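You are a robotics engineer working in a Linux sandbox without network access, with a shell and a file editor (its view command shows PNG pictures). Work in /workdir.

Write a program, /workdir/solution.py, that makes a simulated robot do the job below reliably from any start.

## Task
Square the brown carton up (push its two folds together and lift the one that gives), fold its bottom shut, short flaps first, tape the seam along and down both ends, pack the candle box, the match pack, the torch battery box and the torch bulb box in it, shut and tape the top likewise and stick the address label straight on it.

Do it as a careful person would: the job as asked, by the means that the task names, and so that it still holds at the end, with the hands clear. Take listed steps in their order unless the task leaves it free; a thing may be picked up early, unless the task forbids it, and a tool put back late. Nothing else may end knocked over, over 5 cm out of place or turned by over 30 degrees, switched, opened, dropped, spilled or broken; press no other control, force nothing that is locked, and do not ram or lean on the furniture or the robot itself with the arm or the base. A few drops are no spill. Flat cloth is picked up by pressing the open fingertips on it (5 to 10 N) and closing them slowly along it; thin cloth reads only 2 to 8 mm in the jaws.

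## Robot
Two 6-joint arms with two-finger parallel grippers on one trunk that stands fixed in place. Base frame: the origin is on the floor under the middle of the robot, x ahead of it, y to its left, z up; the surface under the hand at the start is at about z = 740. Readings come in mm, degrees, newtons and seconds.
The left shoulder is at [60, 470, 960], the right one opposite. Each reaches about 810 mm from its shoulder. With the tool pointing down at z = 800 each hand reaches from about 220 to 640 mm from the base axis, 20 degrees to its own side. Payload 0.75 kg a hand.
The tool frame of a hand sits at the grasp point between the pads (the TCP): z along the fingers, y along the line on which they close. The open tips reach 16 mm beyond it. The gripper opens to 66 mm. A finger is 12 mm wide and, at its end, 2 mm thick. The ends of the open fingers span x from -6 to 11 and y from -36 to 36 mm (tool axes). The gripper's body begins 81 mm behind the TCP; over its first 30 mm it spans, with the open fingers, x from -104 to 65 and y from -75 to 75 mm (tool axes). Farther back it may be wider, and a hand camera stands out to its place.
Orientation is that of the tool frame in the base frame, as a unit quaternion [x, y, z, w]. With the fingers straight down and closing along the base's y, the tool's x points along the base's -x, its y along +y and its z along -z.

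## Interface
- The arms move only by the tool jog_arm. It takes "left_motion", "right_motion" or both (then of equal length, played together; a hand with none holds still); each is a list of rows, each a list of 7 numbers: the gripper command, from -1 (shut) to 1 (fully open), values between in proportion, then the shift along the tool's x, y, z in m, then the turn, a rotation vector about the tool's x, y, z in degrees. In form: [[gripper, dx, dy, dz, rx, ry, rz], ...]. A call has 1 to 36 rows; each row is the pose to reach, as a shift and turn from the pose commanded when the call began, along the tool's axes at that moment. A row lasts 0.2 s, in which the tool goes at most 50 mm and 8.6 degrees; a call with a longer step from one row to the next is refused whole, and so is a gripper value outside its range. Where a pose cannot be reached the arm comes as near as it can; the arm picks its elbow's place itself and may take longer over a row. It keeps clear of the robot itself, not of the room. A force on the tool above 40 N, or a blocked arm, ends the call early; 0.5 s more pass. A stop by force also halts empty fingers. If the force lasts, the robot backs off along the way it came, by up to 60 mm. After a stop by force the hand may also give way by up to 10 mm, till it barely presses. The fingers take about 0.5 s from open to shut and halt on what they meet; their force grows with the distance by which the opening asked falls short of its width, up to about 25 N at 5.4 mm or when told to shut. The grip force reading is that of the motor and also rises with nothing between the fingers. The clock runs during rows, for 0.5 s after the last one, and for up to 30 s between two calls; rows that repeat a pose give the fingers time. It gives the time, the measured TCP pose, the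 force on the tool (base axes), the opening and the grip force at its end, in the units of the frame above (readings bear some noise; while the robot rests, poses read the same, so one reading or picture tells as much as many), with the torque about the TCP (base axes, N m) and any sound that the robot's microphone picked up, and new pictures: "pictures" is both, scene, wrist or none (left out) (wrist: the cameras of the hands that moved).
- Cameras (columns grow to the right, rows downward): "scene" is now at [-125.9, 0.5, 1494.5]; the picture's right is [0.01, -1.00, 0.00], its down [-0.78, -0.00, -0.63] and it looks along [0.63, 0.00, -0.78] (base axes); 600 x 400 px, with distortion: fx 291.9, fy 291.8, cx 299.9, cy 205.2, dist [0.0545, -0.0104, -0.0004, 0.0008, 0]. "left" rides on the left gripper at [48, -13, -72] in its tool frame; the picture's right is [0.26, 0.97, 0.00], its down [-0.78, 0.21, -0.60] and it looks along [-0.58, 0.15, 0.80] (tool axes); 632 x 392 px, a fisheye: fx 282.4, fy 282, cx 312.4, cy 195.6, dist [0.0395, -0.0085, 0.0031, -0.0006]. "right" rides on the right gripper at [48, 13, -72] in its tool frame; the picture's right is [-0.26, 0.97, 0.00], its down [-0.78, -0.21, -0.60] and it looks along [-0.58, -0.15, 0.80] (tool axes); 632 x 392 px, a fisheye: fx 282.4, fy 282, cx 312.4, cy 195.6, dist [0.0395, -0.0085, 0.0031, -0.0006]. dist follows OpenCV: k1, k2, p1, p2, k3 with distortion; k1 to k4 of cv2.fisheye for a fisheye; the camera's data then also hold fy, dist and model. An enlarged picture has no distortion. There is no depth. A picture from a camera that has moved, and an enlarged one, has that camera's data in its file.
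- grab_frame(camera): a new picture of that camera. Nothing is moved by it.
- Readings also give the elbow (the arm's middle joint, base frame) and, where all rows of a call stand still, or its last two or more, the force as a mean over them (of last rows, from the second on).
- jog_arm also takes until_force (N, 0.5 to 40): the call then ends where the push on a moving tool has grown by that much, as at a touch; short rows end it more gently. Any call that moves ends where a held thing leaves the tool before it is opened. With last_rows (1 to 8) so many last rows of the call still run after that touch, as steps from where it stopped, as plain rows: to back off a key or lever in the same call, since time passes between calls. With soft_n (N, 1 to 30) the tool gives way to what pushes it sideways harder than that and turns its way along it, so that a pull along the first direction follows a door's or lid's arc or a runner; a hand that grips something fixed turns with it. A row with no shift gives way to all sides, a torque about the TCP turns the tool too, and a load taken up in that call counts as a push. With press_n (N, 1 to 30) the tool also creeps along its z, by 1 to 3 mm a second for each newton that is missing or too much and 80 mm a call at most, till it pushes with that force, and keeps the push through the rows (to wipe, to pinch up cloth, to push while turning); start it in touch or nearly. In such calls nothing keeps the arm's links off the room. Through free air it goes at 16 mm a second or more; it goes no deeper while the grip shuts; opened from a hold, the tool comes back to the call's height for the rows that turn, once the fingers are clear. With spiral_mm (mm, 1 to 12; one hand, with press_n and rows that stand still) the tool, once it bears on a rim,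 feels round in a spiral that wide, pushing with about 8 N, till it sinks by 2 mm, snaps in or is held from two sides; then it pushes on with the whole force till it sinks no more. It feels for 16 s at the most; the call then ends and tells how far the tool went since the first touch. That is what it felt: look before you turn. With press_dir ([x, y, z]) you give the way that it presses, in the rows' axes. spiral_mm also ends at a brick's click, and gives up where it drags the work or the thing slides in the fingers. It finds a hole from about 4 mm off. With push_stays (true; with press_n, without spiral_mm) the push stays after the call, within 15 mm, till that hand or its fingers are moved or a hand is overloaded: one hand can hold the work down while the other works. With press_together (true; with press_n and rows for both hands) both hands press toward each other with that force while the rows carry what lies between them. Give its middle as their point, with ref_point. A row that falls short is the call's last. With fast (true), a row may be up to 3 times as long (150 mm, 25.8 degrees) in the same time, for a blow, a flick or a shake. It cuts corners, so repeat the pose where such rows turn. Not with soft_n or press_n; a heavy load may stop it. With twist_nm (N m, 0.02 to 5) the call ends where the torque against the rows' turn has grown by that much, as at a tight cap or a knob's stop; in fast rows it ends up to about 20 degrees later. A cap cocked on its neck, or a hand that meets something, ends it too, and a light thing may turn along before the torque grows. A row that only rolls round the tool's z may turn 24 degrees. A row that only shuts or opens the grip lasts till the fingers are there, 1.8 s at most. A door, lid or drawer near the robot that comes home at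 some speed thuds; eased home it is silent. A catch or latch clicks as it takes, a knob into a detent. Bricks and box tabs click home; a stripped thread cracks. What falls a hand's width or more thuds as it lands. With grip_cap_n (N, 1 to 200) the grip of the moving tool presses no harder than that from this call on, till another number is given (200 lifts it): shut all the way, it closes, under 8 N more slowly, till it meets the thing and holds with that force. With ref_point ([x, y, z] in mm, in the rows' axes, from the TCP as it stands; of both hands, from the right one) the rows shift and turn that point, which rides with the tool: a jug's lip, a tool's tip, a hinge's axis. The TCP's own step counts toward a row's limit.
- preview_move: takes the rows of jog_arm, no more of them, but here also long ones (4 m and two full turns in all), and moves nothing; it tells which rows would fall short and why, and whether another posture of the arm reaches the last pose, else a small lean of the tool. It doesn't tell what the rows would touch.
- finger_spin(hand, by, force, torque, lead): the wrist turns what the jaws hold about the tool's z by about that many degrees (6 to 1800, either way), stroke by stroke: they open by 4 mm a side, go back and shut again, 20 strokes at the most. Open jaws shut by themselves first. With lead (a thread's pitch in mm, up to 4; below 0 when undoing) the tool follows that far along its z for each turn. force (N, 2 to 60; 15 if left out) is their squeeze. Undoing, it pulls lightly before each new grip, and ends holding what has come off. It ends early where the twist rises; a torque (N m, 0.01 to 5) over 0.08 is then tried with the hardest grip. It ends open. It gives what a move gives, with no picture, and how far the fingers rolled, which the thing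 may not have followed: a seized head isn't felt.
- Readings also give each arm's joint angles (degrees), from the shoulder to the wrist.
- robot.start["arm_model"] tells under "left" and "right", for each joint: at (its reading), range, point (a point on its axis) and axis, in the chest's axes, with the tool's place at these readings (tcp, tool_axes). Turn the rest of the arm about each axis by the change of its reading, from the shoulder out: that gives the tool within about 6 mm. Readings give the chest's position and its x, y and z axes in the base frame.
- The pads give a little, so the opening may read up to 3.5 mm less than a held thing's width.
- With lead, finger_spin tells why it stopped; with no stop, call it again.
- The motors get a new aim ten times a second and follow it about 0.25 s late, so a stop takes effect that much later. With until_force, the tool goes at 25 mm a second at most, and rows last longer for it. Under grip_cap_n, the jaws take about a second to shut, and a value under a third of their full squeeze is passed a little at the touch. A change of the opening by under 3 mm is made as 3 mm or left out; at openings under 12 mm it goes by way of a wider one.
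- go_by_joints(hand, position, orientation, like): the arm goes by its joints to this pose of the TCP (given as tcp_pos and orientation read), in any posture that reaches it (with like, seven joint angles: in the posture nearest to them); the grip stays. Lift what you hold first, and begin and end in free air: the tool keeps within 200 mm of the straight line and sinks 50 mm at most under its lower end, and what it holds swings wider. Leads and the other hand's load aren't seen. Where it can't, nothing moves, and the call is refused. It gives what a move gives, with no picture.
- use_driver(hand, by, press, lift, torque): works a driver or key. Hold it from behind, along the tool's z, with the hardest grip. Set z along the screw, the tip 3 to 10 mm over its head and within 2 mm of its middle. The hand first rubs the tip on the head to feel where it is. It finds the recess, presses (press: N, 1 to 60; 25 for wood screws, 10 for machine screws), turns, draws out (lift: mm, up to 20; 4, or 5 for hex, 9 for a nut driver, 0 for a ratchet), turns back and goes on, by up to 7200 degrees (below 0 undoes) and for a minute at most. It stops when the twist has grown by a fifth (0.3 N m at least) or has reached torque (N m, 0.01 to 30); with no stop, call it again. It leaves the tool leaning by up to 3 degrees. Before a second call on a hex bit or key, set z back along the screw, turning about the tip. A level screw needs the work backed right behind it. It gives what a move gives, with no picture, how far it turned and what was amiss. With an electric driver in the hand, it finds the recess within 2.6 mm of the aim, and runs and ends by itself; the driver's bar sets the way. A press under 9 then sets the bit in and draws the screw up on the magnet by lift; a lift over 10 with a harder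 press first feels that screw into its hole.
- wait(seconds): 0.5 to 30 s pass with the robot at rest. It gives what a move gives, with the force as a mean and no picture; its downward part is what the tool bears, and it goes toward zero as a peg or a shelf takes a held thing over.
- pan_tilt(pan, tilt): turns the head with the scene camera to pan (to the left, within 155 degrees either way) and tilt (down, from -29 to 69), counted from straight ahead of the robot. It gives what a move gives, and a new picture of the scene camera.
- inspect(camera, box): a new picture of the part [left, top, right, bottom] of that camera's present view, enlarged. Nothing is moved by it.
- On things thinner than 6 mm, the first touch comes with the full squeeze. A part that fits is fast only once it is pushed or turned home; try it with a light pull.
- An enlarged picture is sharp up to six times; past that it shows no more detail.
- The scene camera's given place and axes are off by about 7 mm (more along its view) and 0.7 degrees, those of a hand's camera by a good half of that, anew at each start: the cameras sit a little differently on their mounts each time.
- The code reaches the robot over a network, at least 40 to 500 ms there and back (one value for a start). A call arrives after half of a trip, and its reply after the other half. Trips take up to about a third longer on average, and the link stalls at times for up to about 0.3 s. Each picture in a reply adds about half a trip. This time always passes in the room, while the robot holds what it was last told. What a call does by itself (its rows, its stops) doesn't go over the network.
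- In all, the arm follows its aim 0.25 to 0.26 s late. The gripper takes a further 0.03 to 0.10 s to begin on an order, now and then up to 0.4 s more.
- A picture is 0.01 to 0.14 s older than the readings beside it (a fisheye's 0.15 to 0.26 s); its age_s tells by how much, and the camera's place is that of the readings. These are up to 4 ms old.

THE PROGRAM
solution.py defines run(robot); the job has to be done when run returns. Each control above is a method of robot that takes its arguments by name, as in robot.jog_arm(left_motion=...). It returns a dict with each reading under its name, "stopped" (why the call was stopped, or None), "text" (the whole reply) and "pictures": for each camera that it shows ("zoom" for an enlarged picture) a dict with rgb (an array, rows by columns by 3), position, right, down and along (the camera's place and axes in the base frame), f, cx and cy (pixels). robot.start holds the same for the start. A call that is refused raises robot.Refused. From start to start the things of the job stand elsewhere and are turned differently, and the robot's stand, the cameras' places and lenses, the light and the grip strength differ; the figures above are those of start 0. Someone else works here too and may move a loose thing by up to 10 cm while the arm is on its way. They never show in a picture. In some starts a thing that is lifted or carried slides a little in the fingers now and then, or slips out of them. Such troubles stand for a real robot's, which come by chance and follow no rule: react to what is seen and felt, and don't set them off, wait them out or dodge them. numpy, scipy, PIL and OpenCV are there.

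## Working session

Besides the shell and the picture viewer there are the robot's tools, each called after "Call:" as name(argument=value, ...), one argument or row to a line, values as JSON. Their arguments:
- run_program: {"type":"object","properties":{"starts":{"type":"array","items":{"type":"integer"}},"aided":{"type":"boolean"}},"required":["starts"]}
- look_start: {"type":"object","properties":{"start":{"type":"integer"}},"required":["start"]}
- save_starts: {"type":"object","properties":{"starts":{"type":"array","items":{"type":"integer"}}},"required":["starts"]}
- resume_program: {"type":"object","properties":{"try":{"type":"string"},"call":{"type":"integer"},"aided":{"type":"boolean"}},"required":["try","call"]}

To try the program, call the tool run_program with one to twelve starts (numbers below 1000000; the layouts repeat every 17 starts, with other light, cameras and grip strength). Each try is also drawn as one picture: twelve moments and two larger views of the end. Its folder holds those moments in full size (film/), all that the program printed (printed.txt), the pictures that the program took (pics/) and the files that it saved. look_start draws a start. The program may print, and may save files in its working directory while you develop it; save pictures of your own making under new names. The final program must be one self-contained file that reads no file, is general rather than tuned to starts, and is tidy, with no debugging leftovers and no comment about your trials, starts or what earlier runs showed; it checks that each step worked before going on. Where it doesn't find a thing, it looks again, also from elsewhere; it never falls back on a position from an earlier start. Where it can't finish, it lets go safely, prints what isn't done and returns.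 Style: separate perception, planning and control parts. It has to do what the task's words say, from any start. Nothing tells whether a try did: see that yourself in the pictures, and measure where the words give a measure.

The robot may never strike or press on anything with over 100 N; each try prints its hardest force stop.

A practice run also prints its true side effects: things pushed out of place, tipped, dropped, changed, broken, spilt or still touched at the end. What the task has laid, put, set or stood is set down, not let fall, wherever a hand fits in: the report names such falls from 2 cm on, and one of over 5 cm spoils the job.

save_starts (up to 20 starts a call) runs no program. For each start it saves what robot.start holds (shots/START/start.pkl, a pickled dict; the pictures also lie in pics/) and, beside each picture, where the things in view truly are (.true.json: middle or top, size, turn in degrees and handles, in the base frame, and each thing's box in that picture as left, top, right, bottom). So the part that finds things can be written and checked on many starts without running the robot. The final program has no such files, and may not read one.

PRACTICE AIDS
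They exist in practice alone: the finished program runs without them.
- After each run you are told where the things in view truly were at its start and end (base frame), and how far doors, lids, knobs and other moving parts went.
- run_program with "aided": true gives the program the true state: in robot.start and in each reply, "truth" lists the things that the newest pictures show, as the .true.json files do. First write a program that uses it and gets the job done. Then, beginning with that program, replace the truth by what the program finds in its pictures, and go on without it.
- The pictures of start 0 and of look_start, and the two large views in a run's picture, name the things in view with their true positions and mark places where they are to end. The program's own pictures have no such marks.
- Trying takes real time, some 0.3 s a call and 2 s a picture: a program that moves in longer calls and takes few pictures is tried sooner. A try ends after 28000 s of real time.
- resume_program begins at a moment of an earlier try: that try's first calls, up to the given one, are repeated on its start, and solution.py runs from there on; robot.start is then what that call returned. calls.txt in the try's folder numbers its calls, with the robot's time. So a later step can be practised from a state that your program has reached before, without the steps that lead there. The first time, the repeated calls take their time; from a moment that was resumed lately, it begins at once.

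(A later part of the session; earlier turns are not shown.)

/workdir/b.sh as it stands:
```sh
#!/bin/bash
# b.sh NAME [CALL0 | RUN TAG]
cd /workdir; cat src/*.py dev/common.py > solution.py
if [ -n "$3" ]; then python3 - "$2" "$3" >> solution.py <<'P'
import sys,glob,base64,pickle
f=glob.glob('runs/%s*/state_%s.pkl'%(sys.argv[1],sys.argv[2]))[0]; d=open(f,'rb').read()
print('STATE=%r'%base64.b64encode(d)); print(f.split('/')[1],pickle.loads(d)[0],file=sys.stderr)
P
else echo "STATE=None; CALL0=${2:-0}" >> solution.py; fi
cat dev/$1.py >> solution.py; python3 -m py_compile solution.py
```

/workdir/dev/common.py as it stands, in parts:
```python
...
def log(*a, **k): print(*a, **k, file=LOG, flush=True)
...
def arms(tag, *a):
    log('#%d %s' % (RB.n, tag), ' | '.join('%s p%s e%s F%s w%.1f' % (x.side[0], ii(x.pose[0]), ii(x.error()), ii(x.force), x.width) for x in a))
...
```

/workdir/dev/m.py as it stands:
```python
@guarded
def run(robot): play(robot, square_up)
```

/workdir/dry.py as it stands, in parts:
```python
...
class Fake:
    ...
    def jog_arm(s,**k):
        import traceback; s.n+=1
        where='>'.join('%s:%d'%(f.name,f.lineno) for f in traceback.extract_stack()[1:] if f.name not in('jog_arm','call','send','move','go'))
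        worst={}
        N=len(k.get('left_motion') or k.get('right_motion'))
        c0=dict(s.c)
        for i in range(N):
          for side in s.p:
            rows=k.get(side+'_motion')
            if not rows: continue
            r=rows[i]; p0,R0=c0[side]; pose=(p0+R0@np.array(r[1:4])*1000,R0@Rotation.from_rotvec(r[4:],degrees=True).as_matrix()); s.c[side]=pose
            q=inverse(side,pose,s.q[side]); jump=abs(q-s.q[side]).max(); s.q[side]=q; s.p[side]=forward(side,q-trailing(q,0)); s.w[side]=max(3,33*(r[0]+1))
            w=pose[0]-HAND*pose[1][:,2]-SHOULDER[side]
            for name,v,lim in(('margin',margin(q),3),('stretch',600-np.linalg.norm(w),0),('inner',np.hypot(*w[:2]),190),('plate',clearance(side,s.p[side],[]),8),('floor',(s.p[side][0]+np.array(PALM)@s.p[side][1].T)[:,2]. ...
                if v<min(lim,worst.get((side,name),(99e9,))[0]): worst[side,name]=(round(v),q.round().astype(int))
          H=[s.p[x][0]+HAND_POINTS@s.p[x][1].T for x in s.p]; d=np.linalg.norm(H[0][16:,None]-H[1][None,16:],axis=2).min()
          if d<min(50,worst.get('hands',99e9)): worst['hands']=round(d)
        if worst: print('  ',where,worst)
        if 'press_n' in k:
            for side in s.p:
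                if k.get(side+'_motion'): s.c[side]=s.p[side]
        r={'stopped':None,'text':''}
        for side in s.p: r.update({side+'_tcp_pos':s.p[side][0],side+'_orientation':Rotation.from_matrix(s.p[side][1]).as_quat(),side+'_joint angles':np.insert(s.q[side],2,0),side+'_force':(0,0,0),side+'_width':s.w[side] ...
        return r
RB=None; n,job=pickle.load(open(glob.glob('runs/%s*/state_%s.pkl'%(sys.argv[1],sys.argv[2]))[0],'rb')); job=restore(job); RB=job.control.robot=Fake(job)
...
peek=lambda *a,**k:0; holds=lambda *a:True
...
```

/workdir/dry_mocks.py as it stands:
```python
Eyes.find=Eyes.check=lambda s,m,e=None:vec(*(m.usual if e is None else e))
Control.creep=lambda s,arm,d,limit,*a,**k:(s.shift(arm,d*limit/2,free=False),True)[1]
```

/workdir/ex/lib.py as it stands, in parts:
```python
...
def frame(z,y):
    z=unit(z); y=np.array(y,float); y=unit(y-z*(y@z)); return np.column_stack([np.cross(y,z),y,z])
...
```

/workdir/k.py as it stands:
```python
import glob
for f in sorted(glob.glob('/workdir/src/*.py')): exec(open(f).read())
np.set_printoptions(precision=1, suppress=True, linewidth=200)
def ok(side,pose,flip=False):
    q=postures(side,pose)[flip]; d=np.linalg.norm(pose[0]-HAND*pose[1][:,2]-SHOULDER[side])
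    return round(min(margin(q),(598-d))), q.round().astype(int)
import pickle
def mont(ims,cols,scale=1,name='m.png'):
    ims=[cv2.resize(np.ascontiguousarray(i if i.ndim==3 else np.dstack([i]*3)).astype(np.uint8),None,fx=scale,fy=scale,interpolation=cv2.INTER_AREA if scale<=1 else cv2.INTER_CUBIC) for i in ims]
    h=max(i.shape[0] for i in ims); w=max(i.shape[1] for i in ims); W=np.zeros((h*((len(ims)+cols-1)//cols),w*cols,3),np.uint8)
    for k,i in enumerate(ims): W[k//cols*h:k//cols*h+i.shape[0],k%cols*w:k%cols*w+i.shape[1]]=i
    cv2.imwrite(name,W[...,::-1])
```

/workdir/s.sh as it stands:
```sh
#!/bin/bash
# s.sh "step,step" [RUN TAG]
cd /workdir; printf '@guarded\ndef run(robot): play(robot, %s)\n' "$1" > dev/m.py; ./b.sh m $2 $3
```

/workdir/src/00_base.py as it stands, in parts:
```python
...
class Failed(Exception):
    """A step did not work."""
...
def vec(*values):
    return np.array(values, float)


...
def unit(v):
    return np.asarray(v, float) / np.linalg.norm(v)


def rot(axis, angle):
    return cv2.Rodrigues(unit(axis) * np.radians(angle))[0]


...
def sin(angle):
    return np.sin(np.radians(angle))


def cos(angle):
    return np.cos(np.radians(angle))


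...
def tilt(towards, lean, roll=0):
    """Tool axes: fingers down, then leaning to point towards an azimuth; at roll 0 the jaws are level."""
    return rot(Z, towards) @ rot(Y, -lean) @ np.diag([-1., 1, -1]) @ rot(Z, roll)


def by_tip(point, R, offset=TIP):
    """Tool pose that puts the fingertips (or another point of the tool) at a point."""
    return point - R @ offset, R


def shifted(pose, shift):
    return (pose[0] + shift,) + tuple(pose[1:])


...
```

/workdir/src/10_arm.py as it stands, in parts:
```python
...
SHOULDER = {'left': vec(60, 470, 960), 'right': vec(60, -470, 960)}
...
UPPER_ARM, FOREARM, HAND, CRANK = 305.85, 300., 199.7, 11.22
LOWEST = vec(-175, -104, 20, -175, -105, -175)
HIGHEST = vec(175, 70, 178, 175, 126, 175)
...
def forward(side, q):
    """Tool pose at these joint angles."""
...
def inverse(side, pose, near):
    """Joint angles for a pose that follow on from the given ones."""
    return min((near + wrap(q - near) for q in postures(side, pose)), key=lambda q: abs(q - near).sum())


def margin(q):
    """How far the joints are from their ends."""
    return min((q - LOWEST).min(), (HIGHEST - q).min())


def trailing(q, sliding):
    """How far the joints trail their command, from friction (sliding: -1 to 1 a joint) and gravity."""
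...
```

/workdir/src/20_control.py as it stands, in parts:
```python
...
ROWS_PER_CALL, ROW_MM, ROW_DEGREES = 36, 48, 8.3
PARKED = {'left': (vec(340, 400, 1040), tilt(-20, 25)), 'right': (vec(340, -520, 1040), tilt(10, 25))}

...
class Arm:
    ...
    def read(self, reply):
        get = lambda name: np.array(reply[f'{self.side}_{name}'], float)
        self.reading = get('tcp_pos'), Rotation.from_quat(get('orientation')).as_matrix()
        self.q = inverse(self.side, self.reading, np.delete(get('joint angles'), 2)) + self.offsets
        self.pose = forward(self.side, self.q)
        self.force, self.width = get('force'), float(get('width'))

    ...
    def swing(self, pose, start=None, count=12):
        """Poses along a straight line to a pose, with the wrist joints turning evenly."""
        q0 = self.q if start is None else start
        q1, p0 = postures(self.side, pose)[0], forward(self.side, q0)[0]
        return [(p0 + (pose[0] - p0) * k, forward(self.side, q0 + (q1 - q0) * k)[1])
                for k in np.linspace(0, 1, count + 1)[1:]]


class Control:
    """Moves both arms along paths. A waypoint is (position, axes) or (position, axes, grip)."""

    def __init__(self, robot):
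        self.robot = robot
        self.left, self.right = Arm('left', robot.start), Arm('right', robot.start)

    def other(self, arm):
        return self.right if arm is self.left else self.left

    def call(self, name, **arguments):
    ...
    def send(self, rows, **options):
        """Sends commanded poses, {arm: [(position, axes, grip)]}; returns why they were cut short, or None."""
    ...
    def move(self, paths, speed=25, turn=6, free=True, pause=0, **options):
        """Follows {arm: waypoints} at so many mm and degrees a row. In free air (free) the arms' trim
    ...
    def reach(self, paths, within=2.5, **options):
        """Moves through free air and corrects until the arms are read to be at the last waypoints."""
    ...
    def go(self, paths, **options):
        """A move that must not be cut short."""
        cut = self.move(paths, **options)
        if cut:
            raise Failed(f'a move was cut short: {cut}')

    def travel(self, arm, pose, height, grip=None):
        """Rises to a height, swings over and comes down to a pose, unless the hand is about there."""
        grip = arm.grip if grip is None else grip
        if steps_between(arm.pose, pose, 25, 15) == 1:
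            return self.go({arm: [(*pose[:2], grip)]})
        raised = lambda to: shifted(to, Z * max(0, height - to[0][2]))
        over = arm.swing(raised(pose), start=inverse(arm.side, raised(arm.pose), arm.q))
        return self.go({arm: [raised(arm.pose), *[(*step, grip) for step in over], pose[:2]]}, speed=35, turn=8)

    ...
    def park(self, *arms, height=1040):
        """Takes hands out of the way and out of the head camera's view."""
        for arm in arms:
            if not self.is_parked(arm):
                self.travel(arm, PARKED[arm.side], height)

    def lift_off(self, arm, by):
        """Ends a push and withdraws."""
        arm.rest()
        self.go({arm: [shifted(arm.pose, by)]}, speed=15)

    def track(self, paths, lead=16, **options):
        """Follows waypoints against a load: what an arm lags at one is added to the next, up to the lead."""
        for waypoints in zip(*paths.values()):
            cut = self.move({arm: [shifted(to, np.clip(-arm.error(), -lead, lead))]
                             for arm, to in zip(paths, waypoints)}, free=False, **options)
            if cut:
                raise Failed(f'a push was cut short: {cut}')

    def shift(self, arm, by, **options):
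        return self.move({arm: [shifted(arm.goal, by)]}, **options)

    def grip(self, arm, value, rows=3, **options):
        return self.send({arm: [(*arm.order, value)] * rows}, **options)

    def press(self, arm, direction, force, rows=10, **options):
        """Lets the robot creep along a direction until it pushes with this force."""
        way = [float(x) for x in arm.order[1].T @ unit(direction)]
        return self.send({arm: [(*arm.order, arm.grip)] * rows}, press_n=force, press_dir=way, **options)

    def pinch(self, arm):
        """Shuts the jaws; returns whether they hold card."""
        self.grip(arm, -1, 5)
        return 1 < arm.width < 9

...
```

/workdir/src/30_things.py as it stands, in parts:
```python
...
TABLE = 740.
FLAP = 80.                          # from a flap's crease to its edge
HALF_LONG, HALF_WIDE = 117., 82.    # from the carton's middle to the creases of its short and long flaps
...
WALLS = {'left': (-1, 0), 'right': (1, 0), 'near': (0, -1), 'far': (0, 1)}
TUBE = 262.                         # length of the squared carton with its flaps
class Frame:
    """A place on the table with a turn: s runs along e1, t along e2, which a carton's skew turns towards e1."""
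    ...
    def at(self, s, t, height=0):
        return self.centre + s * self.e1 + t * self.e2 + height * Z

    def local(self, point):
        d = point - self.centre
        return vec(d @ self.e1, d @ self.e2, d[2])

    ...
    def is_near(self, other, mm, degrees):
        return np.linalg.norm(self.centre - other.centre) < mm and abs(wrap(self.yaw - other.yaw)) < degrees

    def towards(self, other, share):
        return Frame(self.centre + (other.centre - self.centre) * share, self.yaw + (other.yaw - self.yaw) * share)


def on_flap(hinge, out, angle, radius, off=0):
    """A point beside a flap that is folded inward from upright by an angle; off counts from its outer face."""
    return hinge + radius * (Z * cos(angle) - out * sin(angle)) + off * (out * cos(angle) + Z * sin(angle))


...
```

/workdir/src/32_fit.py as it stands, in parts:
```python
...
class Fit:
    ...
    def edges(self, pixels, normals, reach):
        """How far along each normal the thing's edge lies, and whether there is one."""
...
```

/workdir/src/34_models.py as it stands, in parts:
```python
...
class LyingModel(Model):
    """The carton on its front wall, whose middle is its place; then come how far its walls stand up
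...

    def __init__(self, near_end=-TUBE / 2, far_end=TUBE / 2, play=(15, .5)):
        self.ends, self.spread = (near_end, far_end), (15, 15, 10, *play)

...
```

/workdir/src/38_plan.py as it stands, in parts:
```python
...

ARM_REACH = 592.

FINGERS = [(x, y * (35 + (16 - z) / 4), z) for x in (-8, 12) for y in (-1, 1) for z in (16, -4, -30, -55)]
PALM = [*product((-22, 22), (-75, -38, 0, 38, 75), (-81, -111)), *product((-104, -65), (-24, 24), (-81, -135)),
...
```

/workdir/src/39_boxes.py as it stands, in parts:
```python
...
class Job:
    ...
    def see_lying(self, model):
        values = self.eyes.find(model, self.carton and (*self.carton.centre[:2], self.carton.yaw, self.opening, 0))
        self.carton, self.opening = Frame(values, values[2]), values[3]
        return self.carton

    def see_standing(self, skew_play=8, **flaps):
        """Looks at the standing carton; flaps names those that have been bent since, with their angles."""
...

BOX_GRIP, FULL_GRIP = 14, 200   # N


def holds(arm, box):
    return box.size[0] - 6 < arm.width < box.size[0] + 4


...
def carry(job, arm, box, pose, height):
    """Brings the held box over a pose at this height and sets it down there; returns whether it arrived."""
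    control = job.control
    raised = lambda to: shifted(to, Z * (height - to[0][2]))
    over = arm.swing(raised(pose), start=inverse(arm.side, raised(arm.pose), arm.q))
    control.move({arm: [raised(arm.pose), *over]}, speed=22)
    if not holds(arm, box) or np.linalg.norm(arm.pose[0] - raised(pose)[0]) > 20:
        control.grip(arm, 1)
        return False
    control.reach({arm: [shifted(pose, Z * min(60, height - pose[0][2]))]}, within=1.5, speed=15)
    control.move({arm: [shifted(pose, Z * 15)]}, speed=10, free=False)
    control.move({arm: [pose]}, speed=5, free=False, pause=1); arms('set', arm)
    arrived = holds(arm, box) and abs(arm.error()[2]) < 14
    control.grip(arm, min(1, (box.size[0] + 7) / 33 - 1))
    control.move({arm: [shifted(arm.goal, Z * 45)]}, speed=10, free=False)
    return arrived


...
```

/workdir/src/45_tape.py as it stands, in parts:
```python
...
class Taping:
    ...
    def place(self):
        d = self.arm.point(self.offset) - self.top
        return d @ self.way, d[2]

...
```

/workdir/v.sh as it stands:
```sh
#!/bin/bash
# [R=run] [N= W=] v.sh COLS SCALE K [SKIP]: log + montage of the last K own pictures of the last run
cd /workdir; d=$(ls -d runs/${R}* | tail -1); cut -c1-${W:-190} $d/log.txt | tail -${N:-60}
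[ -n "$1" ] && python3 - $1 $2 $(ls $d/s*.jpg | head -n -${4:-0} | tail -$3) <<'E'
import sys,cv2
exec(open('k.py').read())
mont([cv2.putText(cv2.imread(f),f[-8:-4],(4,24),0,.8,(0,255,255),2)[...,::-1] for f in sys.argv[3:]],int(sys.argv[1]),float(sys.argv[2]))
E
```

View /workdir/m.png

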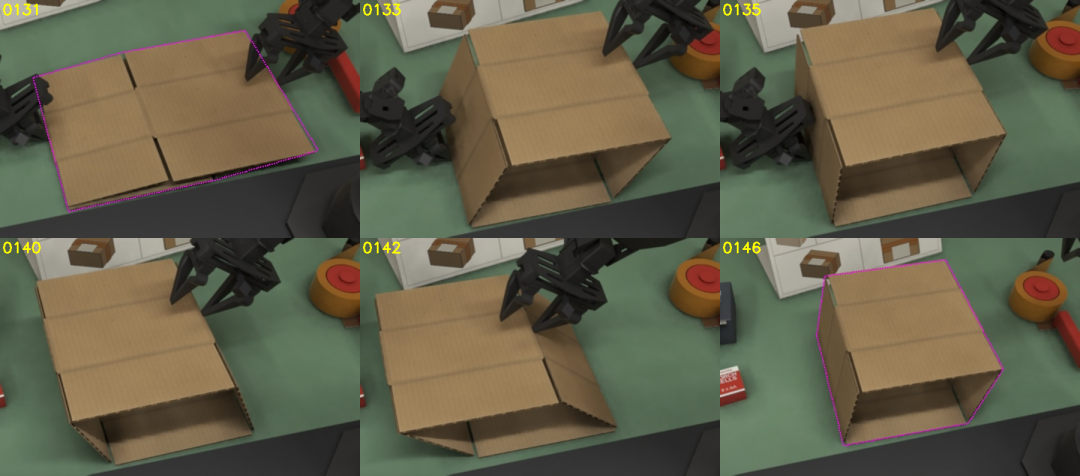

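```bash
cd /workdir; cat ex/e9.py ex/e10.py | cut -c1-240; grep -n "def tilt" -A3 ex/lib.py; grep -n "def arc" -A3 ex/lib.py; cat dev/a1.py dev/a2.py dev/a3.py | cut -c1-240
```

```text
def arc(hinge,out,th,r,off):
    t=np.radians(th); return hinge+r*(Z*np.cos(t)-out*np.sin(t))+off*(out*np.cos(t)+Z*np.sin(t))
def run(robot):
    b=Bot(robot); m=A(376,-200,918); yaw=-38; e1=Rz(yaw)[:,0]; e2=Rz(yaw)[:,1]
    b.head(-22,48); look=lambda p=m: truth(b.zoom_at(p,62))
    hb=A(423,-134,922); hinge=hb-e1*113-e2*24-Z*4
    R=tilt(yaw,50,180); P=lambda t,r=70,o=5:(tip(arc(hinge,-e1,t,r,o)+Z*0,R),R,-1)
    b.path({'left':[P(0,70,40),P(0,70,15)]},v=15,hold=1); b.rep('near',['left']); b.grab('left'); look()
    for t in (0,8,16,24,32,40,50):
        b.path({'left':[P(t)]},v=4,hold=1); b.rep('fold%d'%t,['left']); look()
    b.grab('left')
    b.path({'left':[P(20),P(0,70,30)]},v=8); b.rep('off'); look()
def run(robot):
    b=Bot(robot); m=A(376,-200,918); yaw=-38; e1=Rz(yaw)[:,0]; e2=Rz(yaw)[:,1]
    b.head(-22,48); look=lambda p=m: truth(b.zoom_at(p,62))
    hb=A(423,-134,922); hinge=hb-e1*113-Z*4
    def P(t,r=68,o=5):
        R=tilt(yaw,50-max(0,t-70)*0.5,180); s=np.interp(t,(40,80),(24,78))
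        return tip(arc(hinge-e2*s,-e1,t,r,o)+Z*10,R),R,-1
    track(b,{'left':[P(10),P(40),P(60),P(80),P(100,62),P(120,58),P(135,55)]},v=8,rep=look)
    track(b,{'left':[P(90,50,10),P(60,50,70)]},v=15,rep=look)
    R=tilt(yaw,70,180); p=tip(hinge-e2*78-e1*6-Z*10,R)
    track(b,{'left':[(p-e1*30+Z*70,R,1),(p-e1*20,R,1),(p,R,1)]},v=15,rep=look)
    b.grip('right',0.2,hold=2); b.by('right',-b.cmd['right'][1][:,2]*70); T=look(); tube(T)
    hinge=A(*carton(T)['right bottom flap']['pivot']); opts=[]
    for roll in (0,180):
        def P(t,r=68,o=5):
            R=tilt(yaw+180,30-max(0,t-70)*0.2,roll); return tip(arc(hinge,e1,t,r,o)+Z*3,R),R,-1
        opts.append([P(0,110,40),P(0,68,30),P(0),P(20),P(40),P(60),P(80),P(100,62),P(120,58),P(135,55),P(90,50,10),P(60,50,70)])
    W=best(b,'right',opts)
    track(b,{'right':W[1:]},v=8,rep=look)
    b.by('left',-e1*30+Z*30); tube(look())
127:def tilt(az,t,roll=0):
128-    """tool pointing down, leaning so that it points toward azimuth az by t degrees; closing line level for roll 0"""
129-    return Rz(az)@Ry(-t)@DOWN@Rz(roll)
130-def tip(p,R,o=(2.5,0,16)): return np.array(p,float)-R@np.array(o,float)
188:def arc(hinge,out,th,r,off):
189-    t=np.radians(th); return hinge+r*(Z*np.cos(t)-out*np.sin(t))+off*(out*np.cos(t)+Z*np.sin(t))
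190-def box(T):
191-    """middle of the hinge plane of the standing tube and its axes"""
@guarded
def run(robot):
    c=begin(robot,Control); L,R=c.left,c.right; R.grip=-1; L.grip=.5
    m=vec(357,-247,924); t=heading(141); e2=heading(51)
    c.call('pan_tilt',pan=-27,tilt=45)
    T=Taping(c,m,t,(vec(-180,32,-3),rot(X,0)@tilt(0,48,180)))
    c.jump(R,T.pose(-190,50,10))
    L.rest(); c.press(L,-Z,16,push_stays=True)
    T.up_far_wall(); peek(m-t*100,45); mark('over',[c,T])
    T.along_top(-25,6,0); peek(m)
    L.rest(); c.move({L:[shifted(L.pose,Z*50+t*20)]}); RL=tilt(-88,70); pl=by_tip(m+e2*52-t*5,RL)
    c.move({L:[p+(-1,) for p in L.swing(shifted(pl,vec(-5,130,50)))]})
    T.along_top(95,0,-10); peek(m)
    c.reach({L:[shifted(pl,Z*45),shifted(pl,Z*20)]}); c.press(L,-Z,16,12,push_stays=True); arms('hold',L); peek(m); mark('held',[c,T])
    s,z=T.down_near_wall(); peek(m+t*100,45); mark('down',[c,T])
    for al in (-42,-35,-28): s,_=T.roll(s,z,al,-t,3); peek(m+t*100,45)
    T.roll(s+45,z,-35,t,0); peek(m+t*100,45)
    L.rest(); c.move({L:[shifted(L.pose,Z*50),shifted(L.pose,vec(0,200,90))]})
    c.move({R:[T.pose(s+55,80,-30),T.pose(100,90,-10),T.pose(-120,90,0)]},speed=15,turn=4); peek(m+t*60,50); mark('end',[c,T])
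@guarded
def run(robot):
    c,T=begin(robot,Control); L,R=c.left,c.right; m=T.top; t=T.way
    s,z=127,-62
    for al in (-58,-48,-40): T.roll(s,z,al,-t,4)
    T.aside=0
    c.move({R:[T.pose(s+40,z,-50),T.pose(s+40,50,-50)]},speed=10)
    L.rest(); c.move({L:[shifted(L.pose,Z*50),shifted(L.pose,vec(0,200,90))]})
    c.move({R:[T.pose(100,90,-20),T.pose(-150,110,0)]},speed=15,turn=4); peek(m+t*60,50)
    lay_gun(c,Frame((442,-627),-6)); peek(vec(442,-627,770),50); mark('laid',[c])
    K=Frame((356,-247),-39)
    side={L:-1,R:1}
    def P(a,gap,tt,h): 
        Rr=tilt(K.yaw+(0 if a is L else 180),45,0)
        return (*by_tip(K.at(side[a]*(119+gap),tt,h),Rr,(-6,0,16)),-1)
    for a in (L,R): log(margin(postures(a.side,P(a,20,-20,88))[0]),postures(a.side,P(a,20,-20,88))[0],a.q)
    for a in (L,R): c.move({a:[p+(-1,) for p in a.swing(P(a,50,-20,260))]})
    c.reach({a:[P(a,40,-20,150),P(a,18,-20,88)] for a in (L,R)},speed=15); peek(m-Z*60,75); mark('near',[c,K])
    c.move({a:[P(a,0,-20,88)] for a in (L,R)},speed=5,free=False)
    for a in (L,R): a.push=(-side[a]*8*K.e1,(-6,0,16))
    c.move({a:[P(a,-3,-20,88)] for a in (L,R)},speed=5,free=False,pause=2); arms('squeeze',L,R); peek(m-Z*60,75)
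    for tt,h in ((20,100),(50,120),(60,135),(60,160)):
        c.move({a:[P(a,-3,tt,h)] for a in (L,R)},speed=6,free=False,pause=2); arms('lift',L,R); peek(m-Z*60,75)
    c.call('wait',seconds=2); peek(m-Z*60,75); mark('hang',[c,K])
def tup():
    RB.grab_frame(camera='scene'); t = RB.truth['inside']; return Frame(t['top'], wrap(t['yaw']+39,180)-39)
@guarded
def run(robot):
    global CTL
    c,=begin(robot,Control); L,R=c.left,c.right; CTL=c
    K=tframe()
    RL=tilt(-88,70); pl=by_tip(K.at(-5,40,184),RL)
    c.move({L:[p+(-1,) for p in L.swing(shifted(pl,Z*70))]}); c.reach({L:[shifted(pl,Z*25)]}); c.press(L,-Z,22,14,push_stays=True)
    LY=Frame((360,-175),-75); P=Frame((350,-150),-39)
    lay_over(c,K,LY); log(tnow())
    stand_up(c,Frame(LY.at(-20,0),-75),184,P); peek(P.at(0,0,100),75); log(tnow())
    c.grip(R,0); c.shift(R,Z*70); mark('upright',[c])
    K=tup(); log(K.centre,K.yaw); flare(c,K); peek(P.at(0,0,100),70); log(tnow()); mark('flared',[c])
```

```bash
cd /workdir && python3 - <<'E'
f='src/34_models.py'; s=open(f).read()
s=s.replace('''    def __init__(self, near_end=-TUBE / 2, far_end=TUBE / 2, play=(15, .5)):
        self.ends, self.spread = (near_end, far_end), (15, 15, 10, *play)''','''    def __init__(self, length=TUBE, play=(15, .5)):
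        self.ends, self.spread = (-length / 2, length / 2), (15, 15, 10, *play)''')
open(f,'w').write(s)
E
git init -q . 2>/dev/null; printf 'runs\nshots\n__pycache__\n*.png\npics\nstart0\n' > .gitignore; git add -A >/dev/null 2>&1; git -c user.name=a -c user.email=a@b commit -qm base 2>&1 | tail -1
mv src/55_flip.py src/41_turn.py
cat > src/41_turn.py <<'E'


# ------------------------------------------------- steps: turning the carton

def rolled(frame, angle, length, clearance=0):
    """Middle and axes of a tube of this length that is rolled away from the robot over its long edges."""
    height = HALF_WIDE * abs(sin(angle)) + length / 2 * abs(cos(angle)) + clearance
    return frame.at(0, 0, height), rot(Z, frame.yaw) @ rot(X, -angle)


def quarter_turn(start, end, first, length):
    return [rolled(start.towards(end, k), first + 90 * k, length, 8 if k < 1 else 2) for k in np.linspace(0, 1, 10)[1:]]


def stand_up(job, length=TUBE):
    """Pinches the upper near flap of the lying carton and rolls it up onto its far end at the work place."""
    control, arm = job.control, job.control.right

    def hand(body, dip, back=0):
        R = body[1] @ rot(X, -dip)
        return body[0] + body[1] @ vec(0, 1 - HALF_WIDE, 32 - length / 2) - back * R[:, 2], R

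    for _ in range(4):
        before = job.carton
        lying = Frame(before.at(80 * cos(job.opening), 0), before.yaw)
        body = rolled(lying, 90, length)
        control.travel(arm, hand(body, 16, 70), TABLE + 270, .6)
        if not job.see_lying(LyingModel(length)).is_near(before, 6, 4):
            continue
        control.reach({arm: [hand(body, 16, 70)]})
        control.move({arm: [hand(body, 16)]}, speed=10, free=False, pause=1)
        if control.pinch(arm):
            break
        control.grip(arm, .6)
        control.go({arm: [hand(body, 16, 70)]})
    else:
        raise Failed('the flap of the lying carton was missed')
    path = quarter_turn(lying, job.site.work, 90, length)
    control.go({arm: [hand(body, dip) for body, dip in zip(path, np.linspace(14, 0, 9))]}, speed=12, turn=5, free=False); arms('stood', arm)
    control.grip(arm, 0)
    control.lift_off(arm, Z * 80)
    job.carton = Frame(job.site.work.centre, job.site.work.yaw, 90 - job.opening)
    job.height, job.flaps, job.travel_height = length - FLAP, dict.fromkeys(WALLS, 0), TABLE + length + 50
    job.see_standing()


def hold_down(job, s, t, force):
    """The left fingertips press on the closed carton, from the left and out of the right hand's way."""
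    control, arm = job.control, job.control.left
    pose = by_tip(job.carton.at(s, t, job.height + 2), tilt(-88, 70))
    control.travel(arm, shifted(pose, Z * 45), pose[0][2] + 50, -1)
    control.reach({arm: [shifted(pose, Z * 16)]})
    control.press(arm, -Z, force, 12, push_stays=True); arms('hold', arm)
    if abs(arm.pose[0][2] - pose[0][2] - 4) > 12:
        raise Failed('the left hand did not come to rest on the carton')


def let_go(job):
    """The left hand leaves the top of the carton."""
    arm = job.control.left
    job.control.lift_off(arm, Z * 50)
    job.control.go({arm: [shifted(arm.pose, vec(-5, 170, 20))]})


def lay_over(job, lying):
    """Pinches the right end of the near flap that the carton stands on and rolls it onto its back."""
    control, arm, carton, length = job.control, job.control.right, job.carton, job.height + 2

    def hand(body, s=97, back=0, slant=40):
        R = body[1] @ tilt(180, 90 - slant)
        return body[0] + body[1] @ vec(s, 1 - HALF_WIDE, 30 - length / 2) - back * R[:, 2], R

    body = rolled(carton, 0, length)
    hold_down(job, -5, 40, 22)
    control.travel(arm, hand(body, 150, 15), TABLE + 150, 0)
    control.reach({arm: [hand(body, 150, 15)]}, speed=15)
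    control.move({arm: [hand(body, 140), hand(body)]}, speed=5, free=False, pause=1)
    if not control.pinch(arm):
        raise Failed('the end of the near flap was missed')
    let_go(job)
    control.park(control.left)
    path = quarter_turn(carton, lying, 0, length)
    control.go({arm: [hand(body) for body in path]}, speed=12, turn=5, free=False)
    control.grip(arm, .3)
    away = hand(path[-1], 110, 45, 20)
    control.go({arm: [away, shifted(away, Z * 90)]}, speed=15, turn=8)
    job.carton, job.opening = Frame(lying.at(-20, 0), lying.yaw), 90
    job.see_lying(LyingModel(length, (3, .5)))


def turn_over(job):
    """Turns the carton from its open end onto its taped one."""
    length = job.height + 2
    lay_over(job, Frame(job.site.work.centre + (10, -10, 0), -75))
    stand_up(job, length)
E
cat > src/42_flaps.py <<'E'


# ------------------------------------------------------------- steps: flaps

# Where the fingertips pass as they push a flap: its angle, how far up it and how far off its outer face.
SHORT_FOLD = ((0, 68, 30), (0, 68, 5), (20, 68, 5), (40, 68, 5), (60, 68, 5), (80, 68, 5), (100, 62, 5), (120, 58, 5),
              (133, 55, 5), (90, 50, 10), (60, 50, 70))
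LONG_FOLD = ((-8, 68, 6), (10, 68, 6), (25, 66, 6), (40, 62, 6), (55, 58, 6), (70, 55, 6), (85, 52, 6), (98, 52, 6))
FLARE = ((0, 58, -25), (0, 58, -7), (-20, 58, -7), (-40, 58, -7), (-55, 58, -7), (-70, 58, -7), (-82, 58, -7),
         (-50, 58, -15), (-30, 100, -25), (-20, 150, -25))


class Push:
    """How a hand pushes a flap: its axes and its place along the crease, both by the flap's angle."""

    def __init__(self, arm, side, axes, aside=lambda angle: 0):
        self.arm, self.side, self.axes, self.aside = arm, side, axes, aside

    def pose(self, job, angle, radius, off):
        crease, out, along = job.carton.crease(self.side, job.height)
        return by_tip(on_flap(crease + self.aside(angle) * along, out, angle, radius, off), self.axes(angle))


def push_flaps(job, pushes, stations, look=True):
    """The hands come over the first station, look again and push their flaps together."""
    control = job.control

    def over(push):
        pose = push.pose(job, *stations[0])
        return shifted(pose, Z * (job.travel_height - pose[0][2]))

    for _ in range(3):
        before = job.carton
        for push in pushes:
            control.travel(push.arm, over(push), job.travel_height, -1)
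        if not look or job.see_standing(2).is_near(before, 15, 8):
            break
    control.reach({push.arm: [over(push), push.pose(job, *stations[0])] for push in pushes}, speed=15)
    for k in range(1, len(stations), 3): control.track({push.arm: [push.pose(job, *station) for station in stations[k:k + 3]] for push in pushes}, speed=8); arms('push', *[p.arm for p in pushes]); peek(job.carton.at(0, 0, job.height), 60)


def push_on_left_flap(job, aside=lambda angle: 0):
    return Push(job.control.left, 'left', lambda angle: tilt(job.carton.yaw, 50 - max(0, angle - 70) * .5, 180), aside)


def push_on_right_flap(job):
    return Push(job.control.right, 'right', lambda angle: tilt(job.carton.yaw + 180, 30 - max(0, angle - 70) * .2))


def fold_short_flaps_of_tube(job):
    """The open tube would shear, so one hand steadies it while the other folds a flap."""
    control, left, right, carton = job.control, job.control.left, job.control.right, job.carton
    pinch = by_tip(carton.at(60, HALF_WIDE, job.height + 45), tilt(carton.yaw + 180, 30))
    control.travel(right, shifted(pinch, Z * 60), job.travel_height, .3)
    control.go({right: [pinch]}, speed=10, free=False)
    if not control.pinch(right):
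        raise Failed('the far flap was missed')
    push_flaps(job, [push_on_left_flap(job, lambda angle: np.interp(angle, (40, 80), (58, 4)))], SHORT_FOLD, look=False)
    carton = job.see_standing(left=76)
    crease, out, _ = carton.crease('left', job.height)
    stop = by_tip(crease + 5 * out - 12 * Z, tilt(carton.yaw, 70, 180))
    control.reach({left: [(*shifted(stop, 30 * out + 70 * Z), 1), shifted(stop, 20 * out)]}, speed=15)
    control.go({left: [stop]}, speed=6, free=False)
    control.grip(right, .2)
    control.lift_off(right, Z * 60)
    push_flaps(job, [push_on_right_flap(job)], SHORT_FOLD, look=False)
    control.lift_off(left, 30 * out + 30 * Z)


def crease_short_flap(job, side):
    """The jaws take a wall and its half-folded flap between them and close, after which the flap stays level."""
    control, arm = job.control, job.control.right

    def jaws(height, width):
        crease, out, along = job.carton.crease(side, job.height)
        point = crease + out * ((6 if width > 30 else 2) - width / 2) + 28 * along + height * Z
        return *by_tip(point, tilt(job.carton.yaw + 90, 25)), width / 33 - 1

    control.travel(arm, jaws(110, 66), job.travel_height, 1)
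    job.see_standing(2)
    control.reach({arm: [jaws(110, 66), jaws(40, 66)]}, speed=15)
    control.track({arm: [jaws(0, 66), jaws(-30, 66)]}, speed=8)
    for width in (40, 26, 17, 17):
        control.move({arm: [jaws(-30, width)]}, speed=8, free=False, pause=1); arms('crease', arm)
    peek(job.carton.at(0, 0, job.height), 60)
    control.go({arm: [jaws(-30, 60)]}, speed=8, free=False)
    control.go({arm: [jaws(110, 66)]}, speed=15, free=False)


def close_long_flaps(job):
    """Both hands fold the long flaps down; then the left fingers spread over the seam and hold both."""
    control, left, right = job.control, job.control.left, job.control.right
    pushes = [Push(right, 'near', lambda _: tilt(job.carton.yaw + 90, 35, -90), lambda angle: np.interp(angle, (40, 85), (-35, 5))),
              Push(left, 'far', lambda _: tilt(job.carton.yaw - 20, 52), lambda _: -35)]
    first = min(job.flaps['near'], job.flaps['far'])
    stations = [(first, 68, 35), *[(angle, 68, 6) for angle in np.arange(first - 8, -20, 18)], *LONG_FOLD]
    push_flaps(job, pushes, stations)
    control.send({arm: [(*arm.order, -1)] * 8 for arm in (left, right)}, press_n=5); arms('pressed', left, right); log(job.carton.local(left.point()), job.carton.local(right.point()))
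    R = pushes[1].axes(90)
    across = R[:, 1] * np.sign(R[:, 1] @ job.carton.e2)
    middle = left.point() - across * job.carton.local(left.point())[1] / (across @ job.carton.e2)
    control.go({left: [(*by_tip(middle, rot(np.cross(across, Z), -8) @ R), .5)]}, speed=5, free=False, pause=3)
    control.go({left: [by_tip(middle - 4 * Z, R)]}, free=False)
    control.press(left, -Z, 12, 8, push_stays=True); arms('hold', left); log(job.carton.local(left.point()))
    control.lift_off(right, Z * 80 - job.carton.e2 * 40)
    control.park(right)
    job.see_standing(1, near=90, far=90, left=90, right=90)


def fold_bottom(job):
    fold_short_flaps_of_tube(job)
    job.control.park(job.control.left)
    job.flaps['right'] = 76
    for side in ('right', 'left'):
        crease_short_flap(job, side)


def flare(job):
    """Bends both long top flaps outward at once, so that a hand fits between them."""
    control = job.control
    push_flaps(job, [Push(control.right, 'near', lambda _: tilt(job.carton.yaw + 90, 25)),
                     Push(control.left, 'far', lambda _: tilt(job.carton.yaw - 12, 45))], FLARE)
    control.park(control.right, control.left)
    job.see_standing(1, near=-42, far=-42)


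def fold_top(job):
    push_flaps(job, [push_on_right_flap(job), push_on_left_flap(job)], SHORT_FOLD)
    job.control.park(job.control.left)
    job.flaps.update(left=76, right=76)
    for side in ('right', 'left'):
        crease_short_flap(job, side)
E
python3 dry.py 080 square_up stand_up,fold_bottom,close_long_flaps,let_go,turn_over,flare,pack,fold_top,close_long_flaps 'Failed=type("F",(BaseException,),{})' 2>&1 | cut -c1-260
```

```text
bash: line 92: git: command not found
stand_up None 10
Traceback (most recent call last):
  File "/workdir/dry.py", line 36, in <module>
    for step in sys.argv[3].split(','): print(step,globals()[step](job),RB.n)
                                                   ~~~~~~~~~~~~~~~^^^^^
  File "<string>", line 111, in fold_bottom
  File "<string>", line 58, in fold_short_flaps_of_tube
  File "<string>", line 38, in push_flaps
  File "<string>", line 160, in reach
F: an arm stayed 16 mm off its place (None)
```

```bash
cd /workdir && rm -f .gitignore; python3 - <<'E'
s=open('dry.py').read()
s=s.replace("s.p[side]=forward(side,q-trailing(q,0));","s.p[side]=forward(side,np.clip(inverse(side,s.p[side],q),q-trailing(q,1),q-trailing(q,-1)));")
s=s.replace("""for step in sys.argv[3].split(','): print(step,globals()[step](job),RB.n)""","""for step in sys.argv[3].split(','):
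    try: print(step,globals()[step](job),RB.n)
    except Failed as e: print(step,'FAILED',e)""")
open('dry.py','w').write(s)
E
cat >> dry_mocks.py <<'E'
Control.press=lambda s,arm,d,*a,**k:s.shift(arm,unit(d)*8,free=False)
E
python3 dry.py 080 square_up stand_up,fold_bottom,close_long_flaps,let_go,turn_over,flare,pack,fold_top,close_long_flaps 2>&1 | cut -c1-260
```

```text
stand_up None 7
   fold_bottom:111>fold_short_flaps_of_tube:58>push_flaps:39>track:195 {('left', 'stretch'): (-5, array([  71,   66,   18,   -7,   88, -152])), ('left', 'margin'): (-2, array([  71,   66,   18,   -7,   88, -152]))}
   fold_bottom:111>fold_short_flaps_of_tube:58>push_flaps:39>track:195 {('left', 'margin'): (3, array([  71,   58,   23,   -9,   80, -151])), ('left', 'stretch'): (-3, array([  71,   61,   23,   -8,   83, -151]))}
fold_bottom None 62
   close_long_flaps:97>push_flaps:35>travel:175 {('right', 'inner'): (163, array([ 55, -38, 131,  -4,  50, -79]))}
   close_long_flaps:97>push_flaps:38>reach:154 {('right', 'inner'): (165, array([ 54, -37, 131,  -4,  51, -79]))}
   close_long_flaps:97>push_flaps:38>reach:154 {('right', 'inner'): (166, array([ 54, -35, 140,  -6,  40, -78]))}
   close_long_flaps:97>push_flaps:39>track:195 {('right', 'inner'): (174, array([ 54, -34, 138,  -6,  39, -78]))}
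   close_long_flaps:102 {'hands': 34}
   close_long_flaps:103 {'hands': 32}
   close_long_flaps:104><lambda>:3>shift:201 {'hands': 33}
   close_long_flaps:105>lift_off:190 {'hands': 36}
   close_long_flaps:106>park:185>travel:175 {('right', 'inner'): (177, array([ 12, -35, 129,   9,  57, -57]))}
close_long_flaps None 80
let_go None 82
   turn_over:95>stand_up:27>travel:175 {('right', 'margin'): (-1, array([ 25,  22,  83,  14, 127, -13]))}
turn_over None 103
   flare:121>push_flaps:38>reach:154 {'hands': 50}
   flare:121>push_flaps:39>track:195 {('right', 'inner'): (190, array([ 39, -20, 148,   9,  27, -12]))}
   flare:121>push_flaps:39>track:195 {('right', 'inner'): (183, array([ 39, -19, 150,  10,  23, -14]))}
   flare:121>push_flaps:39>track:195 {('right', 'inner'): (179, array([ 38, -18, 152,  11,  20, -16]))}
   flare:121>push_flaps:39>track:195 {('right', 'inner'): (184, array([ 39, -19, 150,  10,  22, -14]))}
   flare:123>park:185>travel:175 {('right', 'inner'): (176, array([ 10, -35, 129,  10,  62, -19]))}
flare None 117
   pack:166>take_box:61>travel:175 {('right', 'margin'): (-9, array([ 69,  61,  11,   0, 111,   1])), ('right', 'stretch'): (-7, array([ 69,  61,  11,   0, 111,   1]))}
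   pack:170>carry:85 {('right', 'margin'): (-9, array([ 69,  63,  11,   1, 108,   1])), ('right', 'stretch'): (-7, array([ 69,  63,  11,   1, 108,   1]))}
pack None 219
   fold_top:128>push_flaps:39>track:195 {'hands': 48}
   fold_top:128>push_flaps:39>track:195 {'hands': 49}
fold_top None 255
   close_long_flaps:97>push_flaps:35>travel:175 {('right', 'inner'): (127, array([ 52, -43, 150,  -3,  37, -81]))}
   close_long_flaps:97>push_flaps:38>reach:154 {('right', 'inner'): (128, array([ 52, -43, 148,  -4,  38, -80]))}
   close_long_flaps:97>push_flaps:39>track:195 {('right', 'inner'): (136, array([ 52, -28, 160, -12,  13, -72]))}
   close_long_flaps:97>push_flaps:39>track:195 {('right', 'inner'): (151, array([ 51, -27, 156,  -8,  16, -76]))}
   close_long_flaps:97>push_flaps:39>track:195 {('right', 'inner'): (167, array([ 51, -26, 151,  -6,  18, -78]))}
   close_long_flaps:102 {'hands': 41}
   close_long_flaps:103 {'hands': 41}
   close_long_flaps:104><lambda>:3>shift:201 {'hands': 48}
   close_long_flaps:106>park:185>travel:175 {('right', 'inner'): (173, array([ 10, -35, 130,  11,  57, -60]))}
close_long_flaps None 274
```

```bash
cd /workdir && python3 - <<'E'
def rep(f,*pairs):
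    s=open(f).read()
    for a,b in zip(pairs[::2],pairs[1::2]):
        assert a in s,(f,a); s=s.replace(a,b)
    open(f,'w').write(s)
open('rep.py','w').write('''def rep(f,*pairs):
    import glob
    f=glob.glob('/workdir/src/%s*'%f)[0] if f[0].isdigit() else f
    s=open(f).read()
    for a,b in zip(pairs[::2],pairs[1::2]):
        assert a in s,(f,a); s=s.replace(a,b)
    open(f,'w').write(s)
def cut(f,a,b,new):
    import glob
    f=glob.glob('/workdir/src/%s*'%f)[0] if f[0].isdigit() else f
    s=open(f).read(); i=s.index(a); j=s.index(b,i+1) if b else len(s)
    open(f,'w').write(s[:i]+new+s[j:])
''')
rep('src/10_arm.py','def margin(q):','''def raised(side, pose, height):
    """A pose lifted to a height, leaning as much as the arm needs to reach it there."""
    p, R = pose[0] + Z * max(0, height - pose[0][2]), pose[1]
    for _ in range(15):
        if np.linalg.norm(p - HAND * R[:, 2] - SHOULDER[side]) > ARM_REACH:
            R = rot(np.cross(R[:, 2], p - SHOULDER[side]), 2) @ R
    return p, R


def margin(q):''',"LOWEST =","ARM_REACH = 592.        # from the shoulder to the wrist\nLOWEST =")
rep('src/38_plan.py',"ARM_REACH = 592.\n\n","")
rep('src/20_control.py','''        raised = lambda to: shifted(to, Z * max(0, height - to[0][2]))
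        over = arm.swing(raised(pose), start=inverse(arm.side, raised(arm.pose), arm.q))
        return self.go({arm: [raised(arm.pose), *[(*step, grip) for step in over], pose[:2]]}, speed=35, turn=8)''','''        up, *over = arm.way_over(pose, height)
        return self.go({arm: [up, *[(*step, grip) for step in over], pose[:2]]}, speed=35, turn=8)''',
'''

class Control:''','''
    def way_over(self, pose, height):
        """Poses that rise to a height and swing to above a pose."""
        up = raised(self.side, self.pose, height)
        return [up, *self.swing(raised(self.side, pose, height), inverse(self.side, up, self.q))]


class Control:''')
rep('src/39_boxes.py','''    raised = lambda to: shifted(to, Z * (height - to[0][2]))
    over = arm.swing(raised(pose), start=inverse(arm.side, raised(arm.pose), arm.q))
    control.move({arm: [raised(arm.pose), *over]}, speed=22)
    if not holds(arm, box) or np.linalg.norm(arm.pose[0] - raised(pose)[0]) > 20:''','''    way = arm.way_over(pose, height)
    control.move({arm: way}, speed=22)
    if not holds(arm, box) or np.linalg.norm(arm.pose[0] - way[-1][0]) > 20:''')
rep('src/41_turn.py','TABLE + 270','TABLE + 220')
rep('src/42_flaps.py','''        pose = push.pose(job, *stations[0])
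        return shifted(pose, Z * (job.travel_height - pose[0][2]))''','''        return raised(push.arm.side, push.pose(job, *stations[0]), job.travel_height)''',
'50 - max(0, angle - 70) * .5','50 - max(0, angle - 70) * .35',
"lambda _: tilt(job.carton.yaw + 90, 35, -90), lambda","lambda angle: tilt(job.carton.yaw + 90, np.interp(angle, (-40, 25), (10, 35)), -90),\n                   lambda")
E
./s.sh "stand_up, fold_bottom, close_long_flaps" 080 square_up
```

```text
080_start7 146
```

Call:
resume_program(
  try="080_start7",
  call=146,
  aided=true,
)

```text
start 7: the program ran to its end; ended at 385 s after 29 calls; force stops 0; side effects: none; picture: runs/081_start7/film.png
truly, at the start (base frame, mm): brown carton middle [330.0, -265.0, 742.0], turned -90.0 degrees; candle box middle [289.0, 45.0, 758.0], turned -2.0 degrees; brown carton inside top [285.0, -265.0, 823.0], turned -90.0 degrees; match pack middle [525.0, -58.0, 755.0], turned 92.0 degrees; torch battery box middle [397.0, 58.0, 755.0], turned -83.0 degrees; torch bulb box middle [463.0, 220.0, 757.0], turned -5.0 degrees; address label middle [541.0, 89.0, 815.0], turned -95.0 degrees; brown carton left wall middle [330.0, -230.0, 748.0], turned to 2.0 degrees (shut 90.0, open 0.0); brown carton left top flap middle [417.0, -231.0, 748.0], turned to 0.0 degrees (shut 90.0, open 0.0); brown carton left bottom flap middle [243.0, -230.0, 748.0], turned to 0.0 degrees (shut 90.0, open 0.0); brown carton front top flap middle [421.0, -266.0, 742.0], turned to 0.0 degrees (shut 90.0, open 0.0); brown carton front bottom flap middle [238.0, -265.0, 742.0], turned to 0.0 degrees (shut 90.0, open 0.0); label feeder middle [566.0, 87.0, 777.0], turned -95.0 degrees; brown carton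 back wall middle [328.0, -425.0, 751.0], turned to 178.0 degrees (shut 90.0, open 0.0); brown carton back top flap middle [420.0, -426.0, 751.0], turned to 0.0 degrees (shut 90.0, open 0.0); brown carton back bottom flap middle [237.0, -425.0, 751.0], turned to 0.0 degrees (shut 90.0, open 0.0)
truly, at the end (base frame, mm): brown carton middle [364.0, -249.0, 742.0], turned -92.0 degrees; candle box middle [299.0, 341.0, 758.0], turned 92.0 degrees; brown carton inside top [319.0, -248.0, 823.0], turned -92.0 degrees; match pack middle [435.0, 321.0, 755.0], turned -81.0 degrees; torch battery box middle [397.0, 58.0, 755.0], turned -83.0 degrees; torch bulb box middle [463.0, 220.0, 757.0], turned -5.0 degrees; address label middle [541.0, 89.0, 815.0], turned -95.0 degrees; brown carton back bottom flap middle [272.0, -263.0, 905.0], turned to -1.0 degrees (shut 90.0, open 0.0); brown carton back wall middle [363.0, -265.0, 905.0], turned to 95.9 degrees (shut 90.0, open 0.0); brown carton left bottom flap middle [279.0, -138.0, 823.0], turned to 0.0 degrees (shut 90.0, open 0.0); brown carton right bottom flap middle [273.0, -371.0, 823.0], turned to -0.0 degrees (shut 90.0, open 0.0); brown carton front bottom flap middle [272.0, -246.0, 742.0], turned to 0.1 degrees (shut 90.0, open 0.0); brown carton left wall middle [366.0, -140.0, 823.0], turned to 84.1 degrees (shut 90.0, open 0.0); brown carton right wall middle [360.0, -374.0, 823.0], turned to 84.1 degrees (shut 90.0, open 0.0); brown carton back top flap middle [454.0, -267.0, 905.0], turned to 0.0 degrees (shut 90.0, open 0.0); brown carton left top flap middle [454.0, -142.0, 823.0], turned to 0.0 degrees (shut 90.0, open 0.0)
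truly, parts that move: brown carton left wall turns from 90 (shut) to 0 (open) degrees: 2 at the start, 2 to 135 on the way, 84.1 at the end; brown carton left top flap turns from 90 (shut) to 0 (open) degrees: 0 at the start, 0 to 0 on the way, 0 at the end; brown carton left bottom flap turns from 90 (shut) to 0 (open) degrees: 0 at the start, 0 to 0 on the way, 0 at the end; brown carton front top flap turns from 90 (shut) to 0 (open) degrees: 0 at the start, 0 to 0 on the way, 0 at the end; brown carton front bottom flap turns from 90 (shut) to 0 (open) degrees: 0 at the start, 0 to 0.1 on the way, 0.1 at the end; brown carton back wall turns from 90 (shut) to 0 (open) degrees: 178 at the start, 45 to 178 on the way, 95.9 at the end; brown carton back top flap turns from 90 (shut) to 0 (open) degrees: 0 at the start, 0 to 0 on the way, 0 at the end; brown carton back bottom flap turns from 90 (shut) to 0 (open) degrees: 0 at the start, -1.4 to 0 on the way, -1 at the end
```

```bash
cd /workdir && N=70 ./v.sh 4 .5 16
```

```text
   #148 see carton (363,-250,-92,84,0) q0.85 0.00 | bw=96; carton (363,-249,742) y-91 t0; lw=83; rw=83
   #156 see carton (363,-250,-92,84,0) q0.85 0.00 | bbf=0; bw=96; carton (363,-249,742) y-91 t0; fbf=0; lw=83; rw=83
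   #163 see carton (364,-250,-92,84,0) q0.85 0.00 | bbf=-1; bw=96; carton (363,-249,742) y-92 t0; fbf=0; lw=83; rw=83
   #170 see carton (364,-250,-92,85,0) q0.85 0.00 | bbf=-1; bw=96; carton (363,-249,742) y-92 t0; fbf=0; lw=83; rw=83
Traceback (most recent call last):
  File "solution.py", line 1743, in run
    try: f(robot)
         ~^^^^^^^
  File "solution.py", line 1781, in run
    def run(robot): play(robot, stand_up, fold_bottom, close_long_flaps)
                    ~~~~^^^^^^^^^^^^^^^^^^^^^^^^^^^^^^^^^^^^^^^^^^^^^^^^
  File "solution.py", line 1778, in play
    for step in steps: step(job); mark(step.__name__, job)
                       ~~~~^^^^^
  File "solution.py", line 1384, in stand_up
    raise Failed('the flap of the lying carton was missed')
<run_path>.Failed: the flap of the lying carton was missed
```

View /workdir/m.png

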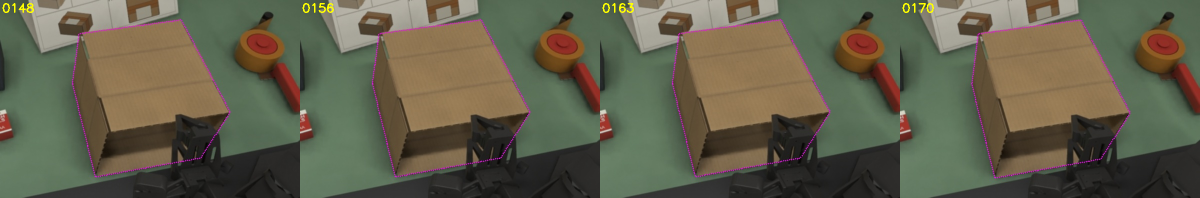

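```bash
cd /workdir && ls runs/081_start7 | head -20; grep -n "" runs/081_start7/calls.txt | tail -12 | cut -c1-200; grep -h " w[0-9]\.[0-9]" runs/025*/log.txt runs/025*/printed.txt runs/07[0-3]*/log.txt runs/029*/*.txt 2>/dev/null | grep -o "[rR] p.*w[0-9]\.[0-9]" | head -8
```

```text
calls.txt
film
film.png
log.txt
pics
printed.txt
s0148.jpg
s0156.jpg
s0163.jpg
s0170.jpg
solution.py
164:164 363.1 s jog_arm
165:165 365.6 s jog_arm
166:166 368.9 s jog_arm
167:167 370.6 s jog_arm
168:168 372.1 s jog_arm
169:169 373.2 s jog_arm
170:170 373.8 s inspect
171:171 375.4 s jog_arm
172:172 377.9 s jog_arm
173:173 381.3 s jog_arm
174:174 383.1 s jog_arm
175:175 384.6 s jog_arm
R p(218,-247,922) dp(0,-3,-4) dR(-1,0,0) F(0,3,-6) w3.5
R p(294,-218,1046) dp(-3,-3,-6) dR(-1,0,0) F(-4,-6,-4) w2.6
R p(432,-179,1005) dp(-1,-2,-6) dR(-1,1,0) F(-9,-8,-4) w2.6
R p(403,-119,998) dp(-1,-2,-8) dR(-1,1,-1) F(-4,-4,-2) w2.6
r p(386,-382,769) e(4,-11,-1) F(11,-6,-1) w2.9
r p(340,-385,854) e(0,0,-1) F(10,0,-7) w2.5
r p(317,-376,903) e(0,0,-1) F(-7,1,0) w2.5
r p(322,-355,904) e(0,1,-1) F(-8,0,4) w2.5
```

```bash
cd /workdir && python3 - <<'E'
from rep import *
rep('20','''        self.grip(arm, -1, 5)
''','''        self.grip(arm, -1, 5, grip_cap_n=FULL_GRIP); arms('pinch', arm)
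''',"PARKED = {","BOX_GRIP, FULL_GRIP = 14, 200   # N\nPARKED = {")
rep('39',"BOX_GRIP, FULL_GRIP = 14, 200   # N\n\n\n","")
E
./s.sh "stand_up, fold_bottom, close_long_flaps" 080 square_up
```

```text
080_start7 146
```

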